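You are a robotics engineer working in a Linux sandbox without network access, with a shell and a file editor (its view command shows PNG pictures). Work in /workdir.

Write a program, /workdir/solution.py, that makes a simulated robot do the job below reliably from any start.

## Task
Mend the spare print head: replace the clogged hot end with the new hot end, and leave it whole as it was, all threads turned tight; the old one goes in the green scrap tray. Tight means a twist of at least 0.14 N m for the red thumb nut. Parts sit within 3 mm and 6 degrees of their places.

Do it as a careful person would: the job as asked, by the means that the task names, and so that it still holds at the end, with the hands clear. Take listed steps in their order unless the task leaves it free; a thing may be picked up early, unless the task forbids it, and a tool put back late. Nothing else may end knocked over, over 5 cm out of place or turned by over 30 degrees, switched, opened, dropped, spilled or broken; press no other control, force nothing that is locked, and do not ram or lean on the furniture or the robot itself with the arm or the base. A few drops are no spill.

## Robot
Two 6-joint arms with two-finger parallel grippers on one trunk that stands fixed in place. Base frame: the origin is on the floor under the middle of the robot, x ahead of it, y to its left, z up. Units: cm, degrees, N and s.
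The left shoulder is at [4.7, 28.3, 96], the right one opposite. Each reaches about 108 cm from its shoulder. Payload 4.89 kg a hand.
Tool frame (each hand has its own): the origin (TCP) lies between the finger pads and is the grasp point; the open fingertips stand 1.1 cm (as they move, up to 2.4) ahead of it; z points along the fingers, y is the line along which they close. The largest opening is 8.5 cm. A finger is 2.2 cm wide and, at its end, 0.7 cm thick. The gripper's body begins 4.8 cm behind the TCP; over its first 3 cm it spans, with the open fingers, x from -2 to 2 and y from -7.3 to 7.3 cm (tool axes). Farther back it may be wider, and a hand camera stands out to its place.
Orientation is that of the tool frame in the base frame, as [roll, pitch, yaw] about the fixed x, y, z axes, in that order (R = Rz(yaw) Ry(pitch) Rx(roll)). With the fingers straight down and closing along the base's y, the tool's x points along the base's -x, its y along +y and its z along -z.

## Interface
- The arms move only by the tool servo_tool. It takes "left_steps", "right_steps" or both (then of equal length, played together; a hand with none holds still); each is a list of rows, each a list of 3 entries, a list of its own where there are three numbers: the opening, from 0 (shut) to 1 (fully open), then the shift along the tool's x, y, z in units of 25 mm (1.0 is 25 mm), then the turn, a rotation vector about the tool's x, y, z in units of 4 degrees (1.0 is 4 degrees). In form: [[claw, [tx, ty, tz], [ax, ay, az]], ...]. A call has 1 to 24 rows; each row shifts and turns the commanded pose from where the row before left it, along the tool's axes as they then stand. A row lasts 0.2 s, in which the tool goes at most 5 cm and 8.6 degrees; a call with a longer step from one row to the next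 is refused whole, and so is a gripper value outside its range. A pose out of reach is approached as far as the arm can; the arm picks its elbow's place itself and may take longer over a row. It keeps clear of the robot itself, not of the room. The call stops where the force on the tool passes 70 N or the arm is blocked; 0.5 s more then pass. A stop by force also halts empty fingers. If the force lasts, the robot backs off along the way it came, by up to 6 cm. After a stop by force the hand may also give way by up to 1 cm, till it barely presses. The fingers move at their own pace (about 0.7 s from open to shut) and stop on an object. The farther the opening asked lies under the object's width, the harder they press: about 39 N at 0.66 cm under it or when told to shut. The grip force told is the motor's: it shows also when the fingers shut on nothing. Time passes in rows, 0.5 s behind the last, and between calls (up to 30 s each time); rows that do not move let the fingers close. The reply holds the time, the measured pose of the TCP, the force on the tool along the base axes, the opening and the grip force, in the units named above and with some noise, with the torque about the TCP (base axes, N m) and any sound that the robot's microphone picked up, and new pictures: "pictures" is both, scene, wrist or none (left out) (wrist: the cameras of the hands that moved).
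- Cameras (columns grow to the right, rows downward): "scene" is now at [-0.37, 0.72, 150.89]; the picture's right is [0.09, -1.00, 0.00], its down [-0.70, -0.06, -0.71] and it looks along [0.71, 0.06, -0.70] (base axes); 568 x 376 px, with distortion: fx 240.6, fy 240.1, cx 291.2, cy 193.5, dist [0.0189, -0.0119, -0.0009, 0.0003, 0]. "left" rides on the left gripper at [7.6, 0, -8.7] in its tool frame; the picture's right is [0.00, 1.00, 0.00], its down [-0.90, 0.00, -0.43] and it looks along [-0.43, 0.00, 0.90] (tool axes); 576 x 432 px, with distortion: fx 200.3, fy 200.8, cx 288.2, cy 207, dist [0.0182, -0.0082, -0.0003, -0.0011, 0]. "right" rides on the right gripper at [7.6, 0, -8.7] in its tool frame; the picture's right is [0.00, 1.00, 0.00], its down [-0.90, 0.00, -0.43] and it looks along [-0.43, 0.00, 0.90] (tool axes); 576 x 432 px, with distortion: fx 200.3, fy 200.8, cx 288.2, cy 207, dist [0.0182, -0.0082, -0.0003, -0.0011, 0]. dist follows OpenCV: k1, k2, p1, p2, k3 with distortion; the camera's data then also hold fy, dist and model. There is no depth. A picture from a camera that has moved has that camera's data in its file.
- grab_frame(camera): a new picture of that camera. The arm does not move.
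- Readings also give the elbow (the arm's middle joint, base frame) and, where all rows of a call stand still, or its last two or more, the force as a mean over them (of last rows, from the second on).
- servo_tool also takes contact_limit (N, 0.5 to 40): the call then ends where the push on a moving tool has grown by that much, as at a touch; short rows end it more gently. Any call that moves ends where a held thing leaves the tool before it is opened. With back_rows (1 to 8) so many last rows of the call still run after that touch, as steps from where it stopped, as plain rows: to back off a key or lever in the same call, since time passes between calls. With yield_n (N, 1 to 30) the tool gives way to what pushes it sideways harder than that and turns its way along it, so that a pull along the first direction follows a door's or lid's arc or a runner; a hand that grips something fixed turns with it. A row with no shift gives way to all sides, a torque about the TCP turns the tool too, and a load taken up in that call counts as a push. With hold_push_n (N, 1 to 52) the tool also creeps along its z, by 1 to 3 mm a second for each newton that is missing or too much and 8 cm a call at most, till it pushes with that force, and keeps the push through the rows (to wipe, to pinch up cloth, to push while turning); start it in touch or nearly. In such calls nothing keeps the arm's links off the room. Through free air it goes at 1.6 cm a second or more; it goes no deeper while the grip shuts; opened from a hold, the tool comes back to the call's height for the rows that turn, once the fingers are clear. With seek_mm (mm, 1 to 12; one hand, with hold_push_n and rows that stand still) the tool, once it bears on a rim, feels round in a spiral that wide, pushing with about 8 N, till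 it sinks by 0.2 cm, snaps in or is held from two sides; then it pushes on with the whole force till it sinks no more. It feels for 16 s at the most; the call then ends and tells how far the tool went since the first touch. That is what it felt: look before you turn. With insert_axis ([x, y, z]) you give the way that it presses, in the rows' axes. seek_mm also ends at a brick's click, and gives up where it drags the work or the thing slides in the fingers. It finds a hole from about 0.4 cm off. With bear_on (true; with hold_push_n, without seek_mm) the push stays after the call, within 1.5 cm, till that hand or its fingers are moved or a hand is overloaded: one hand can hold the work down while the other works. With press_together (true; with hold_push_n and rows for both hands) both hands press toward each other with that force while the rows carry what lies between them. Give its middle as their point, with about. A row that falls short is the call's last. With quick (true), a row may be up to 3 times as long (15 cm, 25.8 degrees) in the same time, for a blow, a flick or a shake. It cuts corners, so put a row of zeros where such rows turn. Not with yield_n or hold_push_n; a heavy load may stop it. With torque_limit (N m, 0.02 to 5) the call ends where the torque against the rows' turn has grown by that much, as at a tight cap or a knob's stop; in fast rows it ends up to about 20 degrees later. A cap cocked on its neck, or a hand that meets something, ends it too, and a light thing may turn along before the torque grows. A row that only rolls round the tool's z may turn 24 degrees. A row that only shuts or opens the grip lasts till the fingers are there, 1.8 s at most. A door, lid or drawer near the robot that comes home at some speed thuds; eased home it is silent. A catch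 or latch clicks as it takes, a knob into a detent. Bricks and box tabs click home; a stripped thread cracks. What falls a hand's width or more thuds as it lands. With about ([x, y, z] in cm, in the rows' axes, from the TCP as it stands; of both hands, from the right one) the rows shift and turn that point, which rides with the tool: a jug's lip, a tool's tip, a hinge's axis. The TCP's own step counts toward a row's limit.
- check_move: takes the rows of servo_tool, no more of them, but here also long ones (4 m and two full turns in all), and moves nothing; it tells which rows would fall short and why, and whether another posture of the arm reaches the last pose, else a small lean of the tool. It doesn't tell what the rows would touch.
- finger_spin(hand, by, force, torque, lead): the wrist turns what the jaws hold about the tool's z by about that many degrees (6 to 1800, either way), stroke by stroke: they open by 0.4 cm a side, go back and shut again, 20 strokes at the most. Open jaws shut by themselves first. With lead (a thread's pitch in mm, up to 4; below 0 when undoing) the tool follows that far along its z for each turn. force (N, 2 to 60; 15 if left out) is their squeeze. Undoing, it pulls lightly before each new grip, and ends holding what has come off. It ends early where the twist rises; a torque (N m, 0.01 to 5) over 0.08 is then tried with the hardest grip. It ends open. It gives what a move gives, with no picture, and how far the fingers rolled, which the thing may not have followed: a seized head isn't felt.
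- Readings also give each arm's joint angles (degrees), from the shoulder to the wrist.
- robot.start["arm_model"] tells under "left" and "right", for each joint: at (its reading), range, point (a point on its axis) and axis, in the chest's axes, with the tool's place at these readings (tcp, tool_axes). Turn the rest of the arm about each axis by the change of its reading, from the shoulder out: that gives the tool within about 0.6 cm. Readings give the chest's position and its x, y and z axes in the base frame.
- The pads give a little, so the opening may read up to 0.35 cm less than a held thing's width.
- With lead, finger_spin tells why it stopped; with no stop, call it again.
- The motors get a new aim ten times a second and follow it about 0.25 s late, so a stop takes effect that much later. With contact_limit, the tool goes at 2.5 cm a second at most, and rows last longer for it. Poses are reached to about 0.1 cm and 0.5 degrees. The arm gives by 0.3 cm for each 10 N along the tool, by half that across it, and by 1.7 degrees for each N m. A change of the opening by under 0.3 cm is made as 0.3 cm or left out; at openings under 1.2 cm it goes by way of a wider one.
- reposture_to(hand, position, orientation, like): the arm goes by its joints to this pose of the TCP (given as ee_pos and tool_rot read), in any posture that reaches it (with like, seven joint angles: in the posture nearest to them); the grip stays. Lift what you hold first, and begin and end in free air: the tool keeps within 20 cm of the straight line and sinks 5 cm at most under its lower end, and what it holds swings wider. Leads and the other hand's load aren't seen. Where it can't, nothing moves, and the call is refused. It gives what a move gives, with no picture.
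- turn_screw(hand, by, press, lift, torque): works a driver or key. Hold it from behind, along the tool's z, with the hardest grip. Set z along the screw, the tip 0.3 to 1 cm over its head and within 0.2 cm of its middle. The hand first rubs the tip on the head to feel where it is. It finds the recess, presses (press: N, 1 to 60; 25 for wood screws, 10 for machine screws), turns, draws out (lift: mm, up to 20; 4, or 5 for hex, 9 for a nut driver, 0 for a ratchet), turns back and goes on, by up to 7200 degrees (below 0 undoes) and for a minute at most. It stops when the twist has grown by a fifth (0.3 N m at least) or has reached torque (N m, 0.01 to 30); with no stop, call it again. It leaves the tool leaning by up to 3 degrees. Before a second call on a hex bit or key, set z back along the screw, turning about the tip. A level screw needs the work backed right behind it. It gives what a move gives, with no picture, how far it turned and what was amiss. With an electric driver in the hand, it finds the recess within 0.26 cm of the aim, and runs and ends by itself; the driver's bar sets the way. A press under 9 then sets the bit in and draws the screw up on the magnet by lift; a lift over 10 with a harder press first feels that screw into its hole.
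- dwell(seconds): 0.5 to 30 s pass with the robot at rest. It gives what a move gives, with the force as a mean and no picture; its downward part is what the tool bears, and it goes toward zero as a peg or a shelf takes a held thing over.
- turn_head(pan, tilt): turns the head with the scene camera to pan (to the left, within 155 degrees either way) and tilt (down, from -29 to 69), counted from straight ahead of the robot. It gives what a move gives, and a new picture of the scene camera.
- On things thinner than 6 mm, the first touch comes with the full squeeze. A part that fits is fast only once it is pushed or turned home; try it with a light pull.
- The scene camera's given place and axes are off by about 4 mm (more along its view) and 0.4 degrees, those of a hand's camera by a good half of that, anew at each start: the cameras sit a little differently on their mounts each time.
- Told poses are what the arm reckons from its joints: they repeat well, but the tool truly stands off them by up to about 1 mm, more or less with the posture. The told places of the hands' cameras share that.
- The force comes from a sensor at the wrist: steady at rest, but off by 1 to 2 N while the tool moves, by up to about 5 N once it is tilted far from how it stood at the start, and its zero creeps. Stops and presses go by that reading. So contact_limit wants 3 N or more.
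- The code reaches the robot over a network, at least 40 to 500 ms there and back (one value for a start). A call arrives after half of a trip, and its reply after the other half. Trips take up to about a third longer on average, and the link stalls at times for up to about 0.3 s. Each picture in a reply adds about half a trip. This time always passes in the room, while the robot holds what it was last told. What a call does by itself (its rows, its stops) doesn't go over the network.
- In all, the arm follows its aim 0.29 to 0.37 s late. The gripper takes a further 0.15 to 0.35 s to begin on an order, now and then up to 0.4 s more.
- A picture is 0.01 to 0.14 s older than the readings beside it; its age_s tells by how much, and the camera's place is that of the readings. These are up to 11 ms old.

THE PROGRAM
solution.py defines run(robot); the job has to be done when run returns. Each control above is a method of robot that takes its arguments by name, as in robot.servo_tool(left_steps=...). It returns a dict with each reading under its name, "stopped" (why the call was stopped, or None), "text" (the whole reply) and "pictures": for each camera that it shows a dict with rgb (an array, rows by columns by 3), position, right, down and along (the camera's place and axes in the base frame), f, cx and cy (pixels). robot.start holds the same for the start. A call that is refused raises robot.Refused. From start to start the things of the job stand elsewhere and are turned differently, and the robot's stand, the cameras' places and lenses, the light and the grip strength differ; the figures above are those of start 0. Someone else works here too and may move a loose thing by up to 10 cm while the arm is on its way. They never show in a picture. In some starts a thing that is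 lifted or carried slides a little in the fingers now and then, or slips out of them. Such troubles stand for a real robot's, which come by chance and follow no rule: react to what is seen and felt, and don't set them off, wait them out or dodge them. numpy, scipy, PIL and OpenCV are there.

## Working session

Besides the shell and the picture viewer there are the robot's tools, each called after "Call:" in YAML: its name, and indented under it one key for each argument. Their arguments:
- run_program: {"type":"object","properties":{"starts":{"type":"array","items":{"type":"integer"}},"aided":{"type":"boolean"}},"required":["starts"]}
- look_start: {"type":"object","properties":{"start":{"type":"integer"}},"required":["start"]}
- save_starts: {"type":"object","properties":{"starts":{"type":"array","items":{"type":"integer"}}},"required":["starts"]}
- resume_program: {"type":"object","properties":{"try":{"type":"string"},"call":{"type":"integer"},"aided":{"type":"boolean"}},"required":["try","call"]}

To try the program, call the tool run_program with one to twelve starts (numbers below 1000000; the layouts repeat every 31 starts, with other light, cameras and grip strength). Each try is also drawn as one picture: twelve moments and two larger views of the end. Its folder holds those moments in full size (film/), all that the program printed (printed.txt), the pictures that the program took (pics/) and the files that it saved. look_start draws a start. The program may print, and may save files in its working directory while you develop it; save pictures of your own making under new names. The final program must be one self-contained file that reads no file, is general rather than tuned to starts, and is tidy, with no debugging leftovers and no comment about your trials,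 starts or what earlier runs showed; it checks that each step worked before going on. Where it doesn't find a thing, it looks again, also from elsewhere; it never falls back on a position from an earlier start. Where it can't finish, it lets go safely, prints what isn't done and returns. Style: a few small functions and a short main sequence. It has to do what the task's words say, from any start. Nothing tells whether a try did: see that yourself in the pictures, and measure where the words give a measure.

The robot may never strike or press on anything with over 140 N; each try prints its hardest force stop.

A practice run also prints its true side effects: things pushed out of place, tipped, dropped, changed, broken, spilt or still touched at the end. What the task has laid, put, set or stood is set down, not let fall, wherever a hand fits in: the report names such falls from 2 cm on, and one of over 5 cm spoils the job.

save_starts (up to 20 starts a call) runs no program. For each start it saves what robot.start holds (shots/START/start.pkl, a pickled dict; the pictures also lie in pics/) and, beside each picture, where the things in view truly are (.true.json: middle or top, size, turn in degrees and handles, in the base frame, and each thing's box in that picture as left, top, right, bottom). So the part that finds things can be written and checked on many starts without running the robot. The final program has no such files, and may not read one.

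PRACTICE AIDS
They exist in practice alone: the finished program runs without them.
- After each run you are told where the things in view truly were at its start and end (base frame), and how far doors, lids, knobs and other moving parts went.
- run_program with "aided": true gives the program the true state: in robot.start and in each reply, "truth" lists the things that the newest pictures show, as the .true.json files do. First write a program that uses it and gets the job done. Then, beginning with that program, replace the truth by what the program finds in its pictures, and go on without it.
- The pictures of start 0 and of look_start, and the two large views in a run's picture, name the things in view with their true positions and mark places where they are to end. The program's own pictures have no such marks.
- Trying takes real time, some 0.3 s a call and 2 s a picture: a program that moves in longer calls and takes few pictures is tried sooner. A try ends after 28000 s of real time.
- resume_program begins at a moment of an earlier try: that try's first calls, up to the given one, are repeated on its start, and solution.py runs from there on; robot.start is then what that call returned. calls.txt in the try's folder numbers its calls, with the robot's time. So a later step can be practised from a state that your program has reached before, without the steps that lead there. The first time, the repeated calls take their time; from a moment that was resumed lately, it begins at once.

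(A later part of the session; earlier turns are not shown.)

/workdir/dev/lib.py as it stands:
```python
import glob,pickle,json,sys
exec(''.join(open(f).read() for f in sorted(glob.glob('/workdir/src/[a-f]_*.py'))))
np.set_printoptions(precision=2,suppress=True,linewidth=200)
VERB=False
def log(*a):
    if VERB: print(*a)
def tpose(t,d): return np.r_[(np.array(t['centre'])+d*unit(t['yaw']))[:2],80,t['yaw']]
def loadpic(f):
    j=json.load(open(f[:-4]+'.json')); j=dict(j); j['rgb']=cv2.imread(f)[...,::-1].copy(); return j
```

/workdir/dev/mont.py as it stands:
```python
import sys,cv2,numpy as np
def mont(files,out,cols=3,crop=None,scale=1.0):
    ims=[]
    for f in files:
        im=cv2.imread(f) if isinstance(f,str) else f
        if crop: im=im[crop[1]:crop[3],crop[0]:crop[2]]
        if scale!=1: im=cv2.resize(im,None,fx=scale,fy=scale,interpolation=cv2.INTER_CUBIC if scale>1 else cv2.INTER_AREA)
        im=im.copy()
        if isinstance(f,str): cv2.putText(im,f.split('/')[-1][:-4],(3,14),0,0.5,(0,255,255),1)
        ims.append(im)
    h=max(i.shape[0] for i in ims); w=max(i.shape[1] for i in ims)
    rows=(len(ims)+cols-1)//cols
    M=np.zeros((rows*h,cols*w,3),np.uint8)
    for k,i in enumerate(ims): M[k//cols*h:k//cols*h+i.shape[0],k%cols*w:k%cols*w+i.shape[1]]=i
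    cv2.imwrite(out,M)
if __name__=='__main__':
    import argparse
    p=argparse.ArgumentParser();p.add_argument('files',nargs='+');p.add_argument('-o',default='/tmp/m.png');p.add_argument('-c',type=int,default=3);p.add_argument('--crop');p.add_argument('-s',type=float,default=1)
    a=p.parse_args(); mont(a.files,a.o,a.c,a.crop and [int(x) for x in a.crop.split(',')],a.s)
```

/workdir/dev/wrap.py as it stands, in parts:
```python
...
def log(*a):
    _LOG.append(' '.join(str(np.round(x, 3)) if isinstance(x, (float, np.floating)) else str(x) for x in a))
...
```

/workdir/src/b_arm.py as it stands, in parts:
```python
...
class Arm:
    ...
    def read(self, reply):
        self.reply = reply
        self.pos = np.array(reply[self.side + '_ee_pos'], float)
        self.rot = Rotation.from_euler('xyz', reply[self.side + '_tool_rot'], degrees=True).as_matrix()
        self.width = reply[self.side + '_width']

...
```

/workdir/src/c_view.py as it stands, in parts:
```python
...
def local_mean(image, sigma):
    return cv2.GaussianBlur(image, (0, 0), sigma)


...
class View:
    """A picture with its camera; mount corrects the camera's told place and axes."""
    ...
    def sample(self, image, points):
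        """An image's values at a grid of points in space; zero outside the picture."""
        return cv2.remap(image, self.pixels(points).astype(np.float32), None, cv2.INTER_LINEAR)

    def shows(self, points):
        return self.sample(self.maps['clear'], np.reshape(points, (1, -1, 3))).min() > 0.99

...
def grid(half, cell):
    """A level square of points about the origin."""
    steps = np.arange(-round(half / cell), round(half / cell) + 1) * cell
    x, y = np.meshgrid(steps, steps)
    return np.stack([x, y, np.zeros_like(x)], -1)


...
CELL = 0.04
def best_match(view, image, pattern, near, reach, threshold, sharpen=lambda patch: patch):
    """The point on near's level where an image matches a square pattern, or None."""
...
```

```bash
cd /workdir; grep -v '^cand' runs/021_start0/log.txt | grep -v 'TRUTH \(fan\|clog\|spare\|nuts\)' | cut -c1-170 > /tmp/l.txt; grep -A5 '^#103 ' /tmp/l.txt; sed -n '/^#146 /,/^#250 /p' /tmp/l.txt | grep -v ' pic ' | sed 's/stopped in row/STOP/; s/(right hand).*//; s/{.contact_limit.: /cl/'
```

```text
#103 t192.0 r n12 {'hold_push_n': 15.0} [72.46, -7.18, 88.44] [180.0, -0.3, 107.5] j6 89.8 w 2.13 F [-3.8, 1.2, 15.5] Mz -0.02  
#104 t193.8 r n1  [72.46, -7.18, 88.44] [-179.9, -0.3, 107.5] j6 89.8 w 3.04 F [0.3, 0.2, 0.6] Mz 0.01  
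#105 t195.6 r n5  [72.47, -7.31, 88.33] [179.8, 0.4, 35.3] j6 162.1 w 3.04 F [0.1, 0.3, -0.2] Mz 0.01  
#106 pic right
follow None
#107 t196.8 r n1 {'contact_limit': 3.5} [72.45, -7.17, 88.53] [-180.0, -0.3, 35.4] j6 162.0 w 3.04 F [0.3, 0.0, 0.0] Mz -0.02  
#146 t284.1 r n10 cl3.0} [72.27, -7.47, 89.73] [-179.9, 0.0, -0.9] j6 -162.0 w 2.13 F [0.2, 0.4, 0.1] Mz -0.01  
#147 t285.1 r n1  [72.26, -7.47, 90.73] [-179.9, 0.0, -0.9] j6 -162.0 w 2.13 F [0.2, 0.3, -0.5] Mz 0.0  
#148 t286.9 r n5  [62.74, -2.18, 90.61] [-179.9, 0.0, -0.9] j6 -155.3 w 2.13 F [0.7, 0.2, -0.2] Mz 0.0  
#149 t290.9 r n15 cl3.5} [62.72, -2.16, 84.21] [-179.9, 0.0, -0.9] j6 -155.3 w 2.13 F [0.3, -0.1, 0.4] Mz 0.01  
#150 t293.4 r n14 cl3.5} [62.72, -2.16, 83.54] [-179.9, 0.0, -0.9] j6 -155.2 w 2.13 F [0.2, -0.2, 0.6] Mz 0.02 STOP 9 
set_down True 0.24
#151 t294.8 r n1  [62.72, -2.16, 83.54] [-179.9, 0.0, -0.9] j6 -155.2 w 3.53 F [0.0, -0.4, 0.5] Mz 0.02  
#152 t296.4 r n4  [62.74, -2.14, 90.58] [-179.8, 0.0, -0.9] j6 -155.2 w 3.53 F [0.3, -0.1, -0.2] Mz -0.01  
STEP take_off fan shroud
#153 t298.5 r n7  [74.01, -3.14, 91.54] [179.9, 0.0, -62.3] j6 -97.8 w 8.47 F [0.2, 0.1, -0.3] Mz 0.0  
inspect print head [ 75.45  -5.84  80.   296.89] {'score': np.float32(0.99246854)}
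#155 t301.3 r n6  [74.53, -2.99, 106.01] [-179.9, 0.0, -72.4] j6 -87.7 w 8.47 F [-0.1, 0.0, -0.5] Mz 0.01  
#157 t303.5 r n6  [78.27, -4.93, 106.09] [-179.9, 0.1, -162.6] j6 0.3 w 8.47 F [0.5, -0.1, 0.1] Mz -0.01  
#159 t305.7 r n6  [76.37, -8.66, 106.0] [180.0, 0.2, 107.5] j6 87.9 w 8.47 F [0.1, 0.1, 0.1] Mz 0.01  
place fan shroud [ 87.15 -22.64  80.  ] 6.72
#161 t309.3 r n13  [74.05, -3.18, 91.47] [180.0, -0.2, -63.1] j6 -96.9 w 8.47 F [0.3, 0.0, 0.1] Mz 0.01  
inspect print head [ 75.43  -5.83  80.   296.86] {'score': np.float32(0.99007666)}
#163 t311.9 r n5  [75.51, -5.84, 90.66] [179.7, 0.1, -153.2] j6 -9.3 w 5.21 F [0.6, -0.1, 0.2] Mz -0.02  
#164 t314.8 r n11 cl3.5} [75.49, -5.85, 86.98] [179.8, 0.1, -153.1] j6 -9.3 w 5.21 F [0.1, -0.1, 0.0] Mz 0.01  
#165 t317.0 r n1  [75.5, -5.87, 86.99] [180.0, 0.0, -153.1] j6 -9.3 w 3.99 F [0.0, -0.5, 0.6] Mz 0.01  
#166 t318.4 r n3  [75.51, -5.87, 92.66] [180.0, 0.0, -153.1] j6 -9.3 w 3.99 F [0.0, 0.2, -0.8] Mz -0.01  
#167 t321.1 r n10  [87.16, -22.57, 92.66] [-179.7, 0.1, -153.0] j6 -22.8 w 3.99 F [0.1, 0.5, -0.2] Mz 0.0  
#168 t324.9 r n15 cl3.5} [87.15, -22.58, 86.26] [-179.7, 0.2, -152.9] j6 -22.8 w 3.99 F [0.1, -0.4, -0.2] Mz 0.01  
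#169 t327.9 r n14 cl3.5} [87.18, -22.56, 85.38] [179.9, 0.0, -153.0] j6 -22.9 w 3.99 F [0.1, -0.1, 1.3] Mz 0.01 STOP 12 
set_down True 0.0
#170 t329.5 r n1  [87.18, -22.56, 85.38] [179.8, 0.0, -153.0] j6 -22.9 w 5.67 F [0.2, -0.1, 0.3] Mz 0.01  
#171 t330.8 r n3  [87.17, -22.61, 90.59] [179.8, 0.0, -153.0] j6 -22.9 w 5.67 F [-0.1, -0.4, -0.4] Mz -0.01  
STEP scrap clogged hot end
#172 t333.8 r n11  [74.54, -2.97, 105.92] [-179.8, -0.4, -72.4] j6 -87.6 w 8.47 F [0.6, -0.4, -0.6] Mz 0.0  
#174 t337.4 r n13  [67.19, 6.82, 91.55] [179.9, 0.0, 139.9] j6 68.8 w 8.47 F [0.4, -0.5, 0.5] Mz 0.02  
inspect scrap tray [ 61.36  11.25  80.   315.  ] {'score': np.float32(0.99007666)}
#176 t341.1 r n12  [74.1, -3.14, 91.42] [179.7, 0.3, -63.2] j6 -97.0 w 8.47 F [-0.1, -0.3, -0.2] Mz -0.01  
inspect print head [ 75.43  -5.83  80.   296.87] {'score': np.float32(0.9929857)}
#178 t344.4 r n9  [75.45, -5.81, 90.59] [180.0, 0.0, 117.0] j6 80.7 w 3.25 F [0.3, 0.0, 0.0] Mz 0.01  
#179 t348.4 r n16 cl3.5} [75.46, -5.77, 85.18] [180.0, 0.0, 117.1] j6 80.6 w 3.25 F [0.2, -0.6, 0.0] Mz 0.02  
#180 t349.8 r n1  [75.46, -5.77, 85.19] [180.0, 0.0, 117.1] j6 80.6 w 2.42 F [-0.2, -0.6, 0.4] Mz 0.03  
#181 t351.2 r n3  [75.45, -5.82, 90.53] [180.0, 0.0, 117.1] j6 80.6 w 2.42 F [0.2, -0.5, -0.4] Mz -0.01  
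#182 t353.1 r n5  [66.3, 6.34, 91.6] [-179.9, -0.1, 134.9] j6 73.8 w 2.42 F [0.6, -0.8, 0.0] Mz 0.01  
inspect scrap tray [ 61.36  11.25  80.   315.  ] {'score': np.float32(0.9929857)}
#184 t354.8 r n3  [61.38, 11.25, 90.5] [179.8, 0.1, 134.9] j6 79.0 w 2.42 F [0.3, -0.7, -0.3] Mz 0.01  
#185 t358.4 r n14 cl3.5} [61.4, 11.25, 84.34] [179.8, 0.1, 134.9] j6 79.0 w 2.42 F [0.4, -0.4, -0.1] Mz 0.02  
#186 t360.9 r n14 cl3.5} [61.39, 11.23, 83.68] [179.8, 0.1, 134.8] j6 79.0 w 2.42 F [0.6, -0.4, 1.0] Mz 0.01 STOP 9 
set_down True 0.08
#187 t362.3 r n1  [61.39, 11.23, 83.68] [179.8, 0.1, 134.8] j6 79.0 w 3.67 F [0.7, -0.2, 0.3] Mz 0.01  
#188 t363.9 r n4  [61.36, 11.22, 90.59] [-179.9, -0.2, 134.8] j6 78.9 w 3.67 F [0.3, -0.4, 0.0] Mz 0.0  
#189 t366.3 r n8  [59.99, 13.95, 91.43] [-180.0, -0.4, -63.1] j6 -80.7 w 8.5 F [0.8, -0.1, 0.2] Mz 0.01  
inspect clogged hot end [ 61.94  10.96  80.   140.  ] {'score': np.float32(0.9929857)}
#191 t369.7 r n9  [64.28, 9.04, 91.51] [-179.9, -0.3, 140.3] j6 70.9 w 8.5 F [0.4, -0.2, 0.4] Mz 0.0  
inspect clogged hot end [ 61.79  10.81  80.   130.  ] {'score': np.float32(0.9929857)}
STEP put_on new hot end
#193 t373.9 r n13  [74.07, -3.17, 91.51] [179.8, 0.3, -63.1] j6 -97.1 w 8.5 F [0.3, 0.3, 0.3] Mz 0.0  
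inspect print head [ 75.45  -5.83  80.   296.86] {'score': np.float32(0.9912356)}
#195 t377.8 r n11  [90.51, -9.95, 91.48] [179.5, 3.8, 179.9] j6 12.5 w 8.5 F [0.8, -0.4, -0.3] Mz 0.0  
inspect new hot end [ 88.32  -9.87  80.   175.  ] {'score': np.float32(0.7547985)}
#197 t380.6 r n1  [88.31, -9.82, 90.67] [-180.0, 0.0, 175.2] j6 17.4 w 3.81 F [0.5, -0.5, 0.3] Mz 0.0  
#198 t385.7 r n22 cl3.5} [88.3, -9.83, 83.2] [-180.0, 0.0, 175.2] j6 17.5 w 3.81 F [0.3, -0.1, 0.8] Mz 0.01  
#199 t387.1 r n1  [88.3, -9.82, 83.21] [-180.0, 0.0, 175.2] j6 17.5 w 2.42 F [0.3, 0.0, 0.5] Mz 0.01  
grip_error new hot end (array([ 0.04,  0.  , -0.  ]), np.float64(0.0)) 0.609
#201 t388.9 r n4  [88.31, -9.82, 90.51] [-180.0, 0.0, 175.2] j6 17.5 w 2.42 F [0.5, -0.5, -0.1] Mz -0.01  
   TRUTH new hot end ((87.7, -9.8, 81.1), 175.0, 0) -> ((87.7, -9.8, 88.4), 175.0, 0)
#202 t391.9 r n11  [75.48, -5.78, 90.43] [-179.7, 0.0, -63.6] j6 -98.7 w 2.42 F [0.8, -0.3, -0.2] Mz 0.0  
   TRUTH new hot end ((87.7, -9.8, 88.4), 175.0, 0) -> ((75.8, -6.4, 88.3), -64.0, 0)
   TRUTH new hot end ((75.8, -6.4, 88.3), -64.0, 0) -> ((75.8, -6.3, 88.4), -64.0, 0)
follow [0.02 0.01 0.   0.11]
grip_error new hot end (array([ 0.02, -0.02,  0.  ]), np.float64(0.0)) 0.649
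slide [-0.01 -0.03  0.  ]
#204 t396.2 r n17 cl3.5} [75.51, -5.75, 85.72] [-179.7, 0.0, -63.1] j6 -99.2 w 2.42 F [0.5, 0.0, -0.2] Mz 0.01  
   TRUTH new hot end ((75.8, -6.3, 88.4), -64.0, 0) -> ((75.8, -6.3, 83.6), -63.0, 0)
#205 t398.4 r n11 cl4.0} [75.47, -5.75, 85.27] [-179.7, 0.0, -63.1] j6 -99.2 w 2.42 F [0.0, -0.4, -0.2] Mz 0.02 STOP 8 
   TRUTH new hot end ((75.8, -6.3, 83.6), -63.0, 0) -> ((75.8, -6.3, 83.1), -63.0, 0)
seat new hot end [0.04 0.06 0.17]
#206 t416.0 r n24 {'hold_push_n': 8, 'seek_mm': 3} [75.2, -5.94, 85.1] [-179.3, 0.0, -63.7] j6 -98.7 w 2.42 F [7.1, 3.3, 7.4] Mz 0.02  
   TRUTH new hot end ((75.8, -6.3, 83.1), -63.0, 0) -> ((75.5, -6.5, 83.0), -64.0, 1)
seek new hot end [-0.23 -0.13 -0.  ]
#207 t418.2 r n1  [75.2, -5.94, 85.1] [-179.3, 0.0, -63.7] j6 -98.7 w 3.15 F [0.8, 0.4, -0.5] Mz -0.02  
   TRUTH new hot end ((75.5, -6.5, 83.0), -64.0, 1) -> ((75.5, -6.5, 83.0), -64.0, 0)
#208 t419.6 r n3  [74.99, -6.07, 90.16] [179.2, 0.0, -63.2] j6 -99.2 w 3.15 F [0.3, -0.1, -0.2] Mz -0.02  
STEP put_on fan shroud
#209 t421.2 r n1  [74.1, -3.11, 91.44] [179.5, -0.1, -62.7] j6 -97.3 w 8.5 F [0.3, -0.4, -0.3] Mz 0.0  
inspect print head [ 75.26  -5.89  80.   296.08] {'score': np.float32(0.98700964)}
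#211 t424.9 r n11  [89.82, -21.33, 91.45] [179.7, -0.3, -153.0] j6 -22.1 w 8.5 F [0.1, 0.0, -0.1] Mz 0.0  
inspect fan shroud [ 87.1  -22.6   80.   296.64] {'score': np.float32(0.9755608)}
#213 t427.1 r n1  [87.17, -22.56, 90.63] [-180.0, 0.2, -153.5] j6 -22.2 w 5.84 F [0.3, -0.1, 0.2] Mz -0.01  
#214 t430.9 r n15 cl3.5} [87.14, -22.56, 85.38] [-180.0, 0.2, -153.5] j6 -22.2 w 5.84 F [0.7, -0.5, 0.1] Mz 0.01  
#215 t433.0 r n1  [87.13, -22.56, 85.33] [-180.0, 0.2, -153.5] j6 -22.2 w 3.99 F [0.6, -0.3, 0.0] Mz 0.02  
grip_error fan shroud (array([-0.05,  0.01,  0.  ]), np.float64(-0.2776731657995981)) 0.933
#217 t434.8 r n4  [87.14, -22.54, 92.64] [-180.0, 0.2, -153.5] j6 -22.2 w 3.99 F [0.4, -0.5, -1.0] Mz 0.0  
#218 t437.6 r n10  [75.23, -5.85, 92.6] [-179.9, -0.1, -154.0] j6 -8.3 w 3.99 F [0.6, -0.2, -0.3] Mz -0.01  
follow [ 0.01 -0.05  0.   -0.16]
grip_error fan shroud (array([-0.01, -0.04,  0.  ]), np.float64(-0.15880349974403885)) 0.938
slide [ 0.04 -0.05 -0.  ]
#220 t439.4 r n4 cl3.5} [75.22, -5.9, 91.64] [-179.9, -0.1, -154.0] j6 -8.3 w 3.99 F [0.5, -0.7, -0.2] Mz 0.01  
#221 t445.0 r n24 cl4.0} [75.26, -5.92, 86.94] [-179.9, 0.1, -154.0] j6 -8.3 w 3.99 F [0.7, 0.0, 1.8] Mz 0.01  
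#222 t446.4 r n2 cl4.0} [75.27, -5.91, 86.95] [-179.9, 0.0, -154.0] j6 -8.3 w 3.99 F [0.2, 0.2, 1.0] Mz 0.03 STOP 2 
seat fan shroud [ 0.03  0.01 -0.03]
#223 t447.8 r n1  [75.27, -5.91, 86.95] [-179.9, 0.0, -154.0] j6 -8.3 w 5.21 F [0.5, -0.2, 0.1] Mz 0.01  
#224 t449.0 r n2  [75.28, -5.94, 90.55] [-179.9, 0.0, -154.0] j6 -8.3 w 5.21 F [-0.4, -0.6, -0.3] Mz -0.02  
STEP screw_on thumb nut
#225 t450.7 r n5  [73.89, -3.23, 91.43] [-180.0, 0.0, -63.9] j6 -96.3 w 8.47 F [0.7, -0.3, -0.2] Mz -0.01  
inspect print head [ 75.25  -5.89  80.   295.96] {'score': np.float32(0.99221295)}
#227 t455.0 r n13  [82.0, -18.32, 91.51] [-179.9, -0.3, 115.0] j6 72.5 w 8.47 F [0.1, 0.1, 0.0] Mz 0.0  
inspect thumb nut [ 80.8  -15.53  80.   295.  ] {'score': np.float32(0.7366307)}
#229 t457.1 r n1  [80.78, -15.5, 90.63] [-179.9, 0.1, 115.0] j6 74.8 w 3.64 F [0.4, -0.4, 0.4] Mz 0.01  
#230 t462.0 r n21 cl3.5} [80.79, -15.52, 83.28] [-179.9, 0.1, 115.0] j6 74.8 w 3.64 F [0.4, 0.1, 0.1] Mz 0.01  
#231 t463.6 r n1  [80.78, -15.52, 83.3] [-179.9, 0.1, 115.0] j6 74.8 w 2.2 F [0.2, 0.3, 0.8] Mz 0.01  
grip_error thumb nut None 0.463
TROUBLE the thumb nut is not seen between the fingers
#233 t465.4 r n4  [80.78, -15.52, 90.54] [-179.9, 0.1, 115.0] j6 74.8 w 2.2 F [-0.3, -0.4, -0.7] Mz -0.01  
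#234 t467.4 r n6  [76.08, -8.75, 105.93] [180.0, 0.2, 107.7] j6 87.8 w 2.2 F [0.4, -0.2, -0.2] Mz 0.0  
#236 t469.8 r n6  [78.1, -4.96, 105.98] [179.9, -0.2, -162.5] j6 0.1 w 2.2 F [0.6, -0.3, -0.2] Mz 0.0  
#238 t472.0 r n6  [74.29, -2.97, 106.04] [-180.0, 0.1, -72.3] j6 -87.8 w 2.2 F [0.6, -0.3, 0.0] Mz 0.0  
place thumb nut [ 80.95 -15.79  80.  ] 5.033
#240 t475.0 r n10  [81.06, -15.82, 90.65] [-179.7, -0.3, -72.2] j6 -98.2 w 2.2 F [0.4, -0.2, 0.2] Mz 0.01  
#241 t478.8 r n15 cl3.5} [81.07, -15.85, 84.18] [-179.8, -0.2, -72.1] j6 -98.3 w 2.2 F [0.4, 0.2, 0.1] Mz 0.02  
#242 t481.7 r n14 cl3.5} [81.1, -15.82, 83.32] [-179.8, -0.2, -72.1] j6 -98.3 w 2.2 F [0.3, -0.2, 1.3] Mz 0.01 STOP 11 
set_down True 0.02
#243 t483.1 r n1  [81.09, -15.82, 83.32] [-179.8, -0.2, -72.1] j6 -98.3 w 3.46 F [0.2, -0.3, 0.1] Mz 0.01  
#244 t484.6 r n4  [81.06, -15.83, 90.56] [179.7, -0.1, -72.1] j6 -98.3 w 3.46 F [0.2, -0.2, -0.2] Mz 0.0  
STEP screw_on thumb nut
#245 t486.5 r n5  [73.97, -3.16, 91.58] [-180.0, 0.3, -64.3] j6 -95.9 w 8.5 F [0.4, -0.3, 0.3] Mz 0.0  
inspect print head [ 75.27  -5.91  80.   295.95] {'score': np.float32(0.9889637)}
#247 t490.7 r n13  [82.27, -18.49, 91.43] [-179.8, -0.1, 114.8] j6 72.6 w 8.5 F [0.4, -0.1, -0.2] Mz 0.01  
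inspect thumb nut [ 81.06 -15.81  80.   295.  ] {'score': np.float32(0.734014)}
#249 t492.6 r n1  [81.06, -15.81, 90.64] [180.0, -0.2, 115.0] j6 74.5 w 3.64 F [-0.1, -0.3, 0.2] Mz 0.0  
#250 t497.6 r n21 cl3.5} [81.05, -15.77, 83.28] [180.0, -0.2, 115.0] j6 74.5 w 3.64 F [0.4, 0.1, 0.1] Mz 0.01  
```

```bash
cd /workdir; ls runs/021_start0/pics | grep -c png; ls runs/021_start0/pics | sed -n '1,12p'; python dev/mont.py runs/021_start0/pics/{042,105,231,199}_right.png -c 2 -o /tmp/m.png 2>&1 | tail -1;  ls runs/021_start0/pics | tr '\n' ' ' | sed 's/_right.json//g; s/[0-9]*_right.png//g'
```

```text
80
000_left.json
000_left.png
000_right.json
000_right.png
000_scene.json
000_scene.png
005_right.json
005_right.png
007_right.json
007_right.png
009_right.json
009_right.png
AttributeError: 'NoneType' object has no attribute 'copy'
000_left.json 000_left.png 000  000_scene.json 000_scene.png 005  007  009  012  020  023  025  027  030  032  035  037  039  042  045  054  062  070  077  085  093  100  115  117  120  122  124  133  140  147  154  161  168  175  188  190  192  194  197  209  211  213  220  227  230  232  234  238  242  250  252  256  259  267  269  274  277  279  281  288  291  295  298  300  302  310  312  316  319  321  323  331  333  337  340  343  345  
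```

```bash
cd /workdir; cat > dev/pics.py <<'EOF'
"""usage: pics.py RUNDIR call# call# ... [mont options]  -> montage of the pictures taken at these log call numbers"""
import sys,glob,re,subprocess
def files(run):
    calls=[int(m.group(1)) for l in open(run+'/log.txt') if (m:=re.match(r'#(\d+) pic',l))]
    fs=sorted((f for f in glob.glob(run+'/pics/*.png') if not f.split('/')[-1].startswith('000')),key=lambda f:int(f.split('/')[-1].split('_')[0]))
    return dict(zip(calls[-len(fs):],fs[-len(calls):])),len(calls),len(fs)
if __name__=='__main__':
    run=sys.argv[1]; m,a,b=files(run)
    if a!=b: print('mismatch',a,b)
    n=[x for x in sys.argv[2:]]; k=next((i for i,x in enumerate(n) if x.startswith('-')),len(n))
    subprocess.run(['python','dev/mont.py']+[m[int(x)] for x in n[:k]]+n[k:])
EOF
python dev/pics.py runs/021_start0 43 106 232 200 -c 2; head -20 runs/021_start0/calls.txt | cut -c1-150; cat runs/021_start0/pics/005_right.json
```

```text
1 1.7 s servo_tool
2 3.5 s servo_tool
3 7.2 s servo_tool
4 7.3 s grab_frame
5 10.5 s servo_tool
6 10.6 s grab_frame
7 12.2 s servo_tool
8 12.3 s grab_frame
9 13.8 s servo_tool
10 13.9 s grab_frame
11 17.3 s servo_tool
12 18.3 s servo_tool
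13 23.1 s servo_tool
14 24.1 s servo_tool
15 26.8 s servo_tool
16 27.0 s grab_frame
17 29.0 s servo_tool
18 29.2 s grab_frame
19 31.2 s servo_tool
20 31.4 s grab_frame
{"position": [69.99, -2.07, 100.12], "right": [0.6437, 0.7653, -0.0009], "down": [0.6923, -0.5817, 0.427], "along": [0.3262, -0.2755, -0.9042], "f": 200.3, "cx": 288.2, "cy": 207.0, "fy": 200.8, "dist": [0.0182, -0.0082, -0.0003, -0.0011, 0], "model": "radial", "age_s": 0.053}
```

View /tmp/m.png

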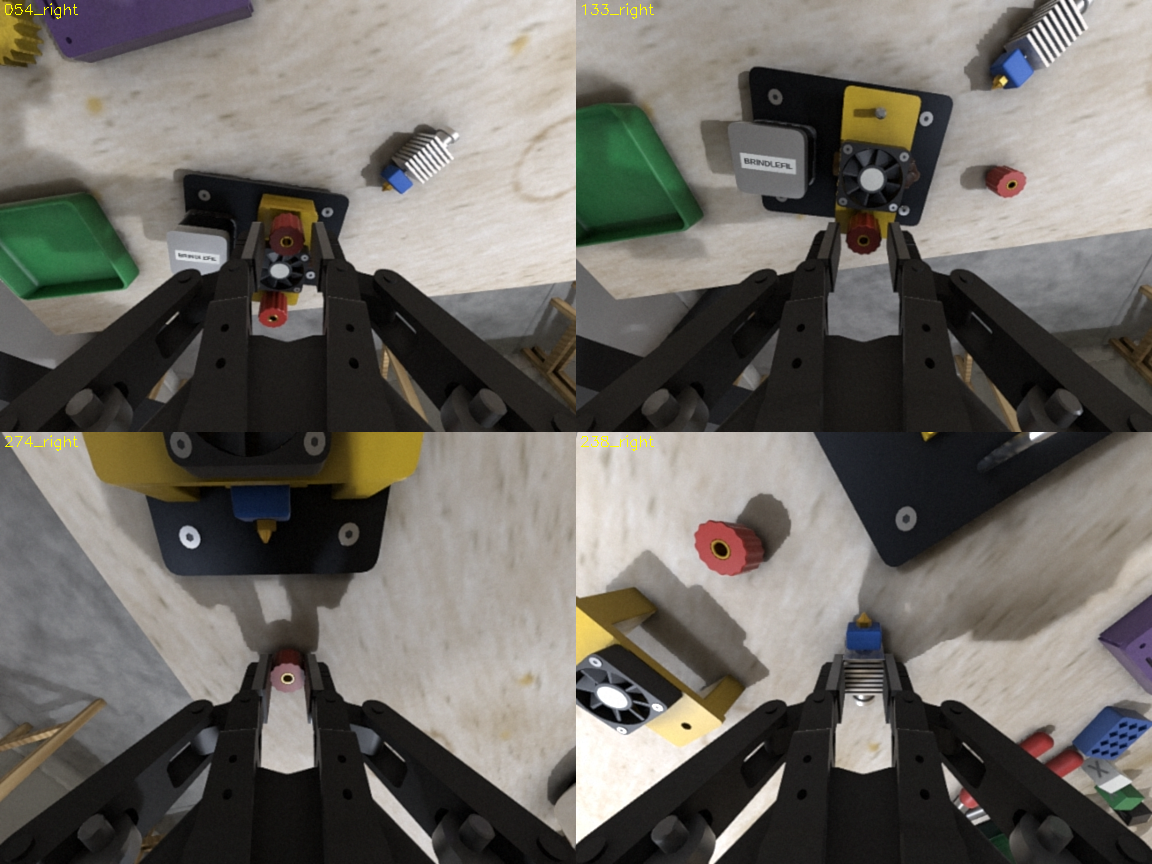

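```bash
cd /workdir; cat > /tmp/t.py <<'EOF'
exec(open('dev/lib.py').read())
sys.path.insert(0,'dev'); import pics,re
run='runs/021_start0'; F,_,_=pics.files(run); mount=np.array([0.07,0.38,0.05,0,-0.02,-0.04])
nuts=[];tiles=[]
def finder(v,img,near,inner,outer,size,outside,reach=0.7):
    radius=np.linalg.norm(grid(size,CELL),axis=-1); blur=0.9*np.linalg.norm(near-v.place)/v.focal[0]/CELL
    pat=local_mean(np.float32(np.where(radius<inner,0,np.where(radius<outer,1,outside))),blur)
    p=best_match(v,img,pat,near,reach,0.0); return (round(float(best_match.score),2),None if p is None else np.round((p-near)[:2],2).tolist())
for l in open(run+'/log.txt'):
    if 'TRUTH nuts' in l: nuts=[np.array(n[0]) for n in eval(l.split('nuts')[1])]
    m=re.match(r'#(\d+) pic',l)
    if m and int(m.group(1))>140:
        v=View(loadpic(F[int(m.group(1))]),mount,3)
        for n in nuts:
            top=n+[0,0,1.1]
            if np.linalg.norm(top-v.place)<22 and v.shows(top+grid(.3,.3)):
                G=np.float32(v.rgb[...,1])
                print(m.group(1),top,round(np.linalg.norm(top-v.place)),finder(v,v.maps['brass'],top,.2,.43,.64,0),finder(v,G,top,.25,.43,.64,0),finder(v,G,top,.25,.43,.64,0.3),finder(v,v.maps['grey'],top,.25,.43,.64,0.5))
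                tiles.append(v.sample(v.rgb,grid(1.4,0.02)+top)[...,::-1])
while len(tiles)%9: tiles.append(tiles[0]*0)
cv2.imwrite('/tmp/m.png',np.vstack([np.hstack(tiles[i:i+9]) for i in range(0,len(tiles),9)]))
EOF
python /tmp/t.py
```

```text
142 [72.3 -7.5 87.2] 13 (0.91, [-0.04, 0.0]) (0.82, [-0.05, -0.0]) (0.94, [-0.04, 0.0]) (0.92, [-0.04, 0.0])
142 [ 80.8 -15.6  82.2] 20 (0.87, [-0.06, 0.04]) (0.44, [-0.05, 0.04]) (0.75, [-0.05, 0.03]) (0.76, [-0.05, 0.04])
196 [ 80.8 -15.6  82.2] 19 (0.8, [0.02, 0.07]) (0.53, [0.03, 0.06]) (0.77, [0.02, 0.06]) (0.61, [0.03, 0.06])
200 [ 80.8 -15.6  82.2] 12 (0.85, [0.04, 0.1]) (0.35, [0.04, 0.09]) (0.62, [0.04, 0.09]) (0.54, [0.04, 0.09])
203 [ 80.8 -15.6  82.2] 17 (0.86, [-0.03, 0.07]) (0.39, [-0.03, 0.07]) (0.67, [-0.03, 0.06]) (0.51, [-0.03, 0.06])
212 [ 80.8 -15.6  82.2] 20 (0.77, [0.03, 0.08]) (0.26, [0.38, -0.54]) (0.52, [0.04, 0.05]) (0.46, [0.04, 0.05])
216 [ 80.8 -15.6  82.2] 16 (0.88, [0.06, 0.09]) (0.71, [0.05, 0.08]) (0.86, [0.05, 0.08]) (0.8, [0.05, 0.08])
219 [62.8 -2.2 82.2] 21 (0.78, [-0.02, 0.07]) (0.28, [-0.01, 0.06]) (0.58, [-0.01, 0.05]) (0.48, [-0.0, 0.05])
228 [ 80.8 -15.6  82.2] 19 (0.77, [0.0, 0.07]) (0.34, [-0.38, 0.56]) (0.6, [-0.0, 0.06]) (0.5, [-0.01, 0.06])
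232 [ 80.8 -15.6  82.2] 12 (0.49, [-0.14, 0.1]) (0.63, [-0.01, 0.01]) (0.83, [-0.01, 0.01]) (0.89, [-0.01, 0.02])
235 [ 76.1  -8.8 104.8] 12 (0.74, [0.03, -0.06]) (0.65, [0.05, -0.07]) (0.84, [0.05, -0.07]) (0.84, [0.04, -0.07])
237 [ 78.2  -4.9 104.9] 12 (0.77, [-0.06, -0.04]) (0.83, [-0.05, -0.03]) (0.84, [-0.06, -0.03]) (0.73, [-0.06, -0.03])
239 [ 74.3  -3.  104.9] 12 (0.72, [-0.01, 0.09]) (0.54, [-0.02, 0.08]) (0.58, [-0.02, 0.08]) (0.51, [-0.02, 0.08])
248 [ 81.1 -15.8  82.2] 19 (0.77, [-0.03, -0.01]) (0.42, [-0.42, 0.48]) (0.57, [-0.03, -0.01]) (0.49, [-0.02, -0.02])
252 [ 81.1 -15.8  82.2] 12 (0.48, [-0.18, 0.06]) (0.6, [-0.02, -0.02]) (0.81, [-0.02, -0.02]) (0.88, [-0.02, -0.02])
255 [ 76.1  -8.8 104.9] 12 (0.73, [0.04, -0.06]) (0.66, [0.06, -0.06]) (0.84, [0.06, -0.06]) (0.83, [0.06, -0.06])
257 [ 78.1  -5.  104.9] 12 (0.79, [0.08, -0.01]) (0.85, [0.08, 0.01]) (0.89, [0.08, 0.01]) (0.78, [0.07, 0.01])
259 [ 74.4  -3.1 104.9] 12 (0.68, [-0.04, 0.04]) (0.59, [-0.05, 0.03]) (0.62, [-0.06, 0.03]) (0.54, [-0.07, 0.02])
268 [ 81.  -15.7  82.2] 18 (0.78, [-0.02, -0.01]) (0.3, [-0.42, 0.5]) (0.62, [-0.03, -0.0]) (0.51, [-0.03, 0.0])
272 [ 80.9 -15.7  82.2] 12 (0.49, [-0.1, -0.14]) (0.61, [0.06, -0.06]) (0.81, [0.06, -0.06]) (0.87, [0.06, -0.06])
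275 [ 76.2  -8.7 105. ] 12 (0.79, [-0.02, -0.06]) (0.65, [0.01, -0.06]) (0.84, [0.01, -0.06]) (0.84, [0.01, -0.06])
277 [ 78.1  -5.  105. ] 12 (0.76, [-0.01, -0.02]) (0.87, [-0.02, -0.0]) (0.91, [-0.02, 0.0]) (0.82, [-0.03, 0.0])
279 [ 74.3  -3.  105. ] 12 (0.71, [0.02, 0.02]) (0.59, [0.02, -0.01]) (0.62, [0.02, -0.01]) (0.54, [0.01, -0.01])
288 [ 80.5 -16.1  82.2] 19 (0.78, [-0.06, -0.03]) (0.31, [-0.4, 0.48]) (0.56, [-0.04, -0.01]) (0.47, [-0.03, -0.01])
292 [ 80.5 -16.1  82.2] 12 (0.49, [-0.1, -0.17]) (0.62, [0.01, -0.05]) (0.83, [0.01, -0.05]) (0.89, [0.01, -0.05])
295 [ 76.2  -8.7 104.9] 12 (0.76, [-0.02, -0.12]) (0.65, [0.01, -0.11]) (0.83, [0.0, -0.11]) (0.82, [-0.0, -0.11])
297 [ 78.1  -5.  104.9] 12 (0.8, [0.03, -0.04]) (0.83, [0.02, 0.0]) (0.86, [0.01, 0.0]) (0.77, [0.0, 0.01])
299 [ 74.4  -3.1 104.9] 12 (0.71, [-0.03, 0.07]) (0.53, [-0.01, 0.06]) (0.55, [-0.01, 0.05]) (0.48, [-0.01, 0.05])
```

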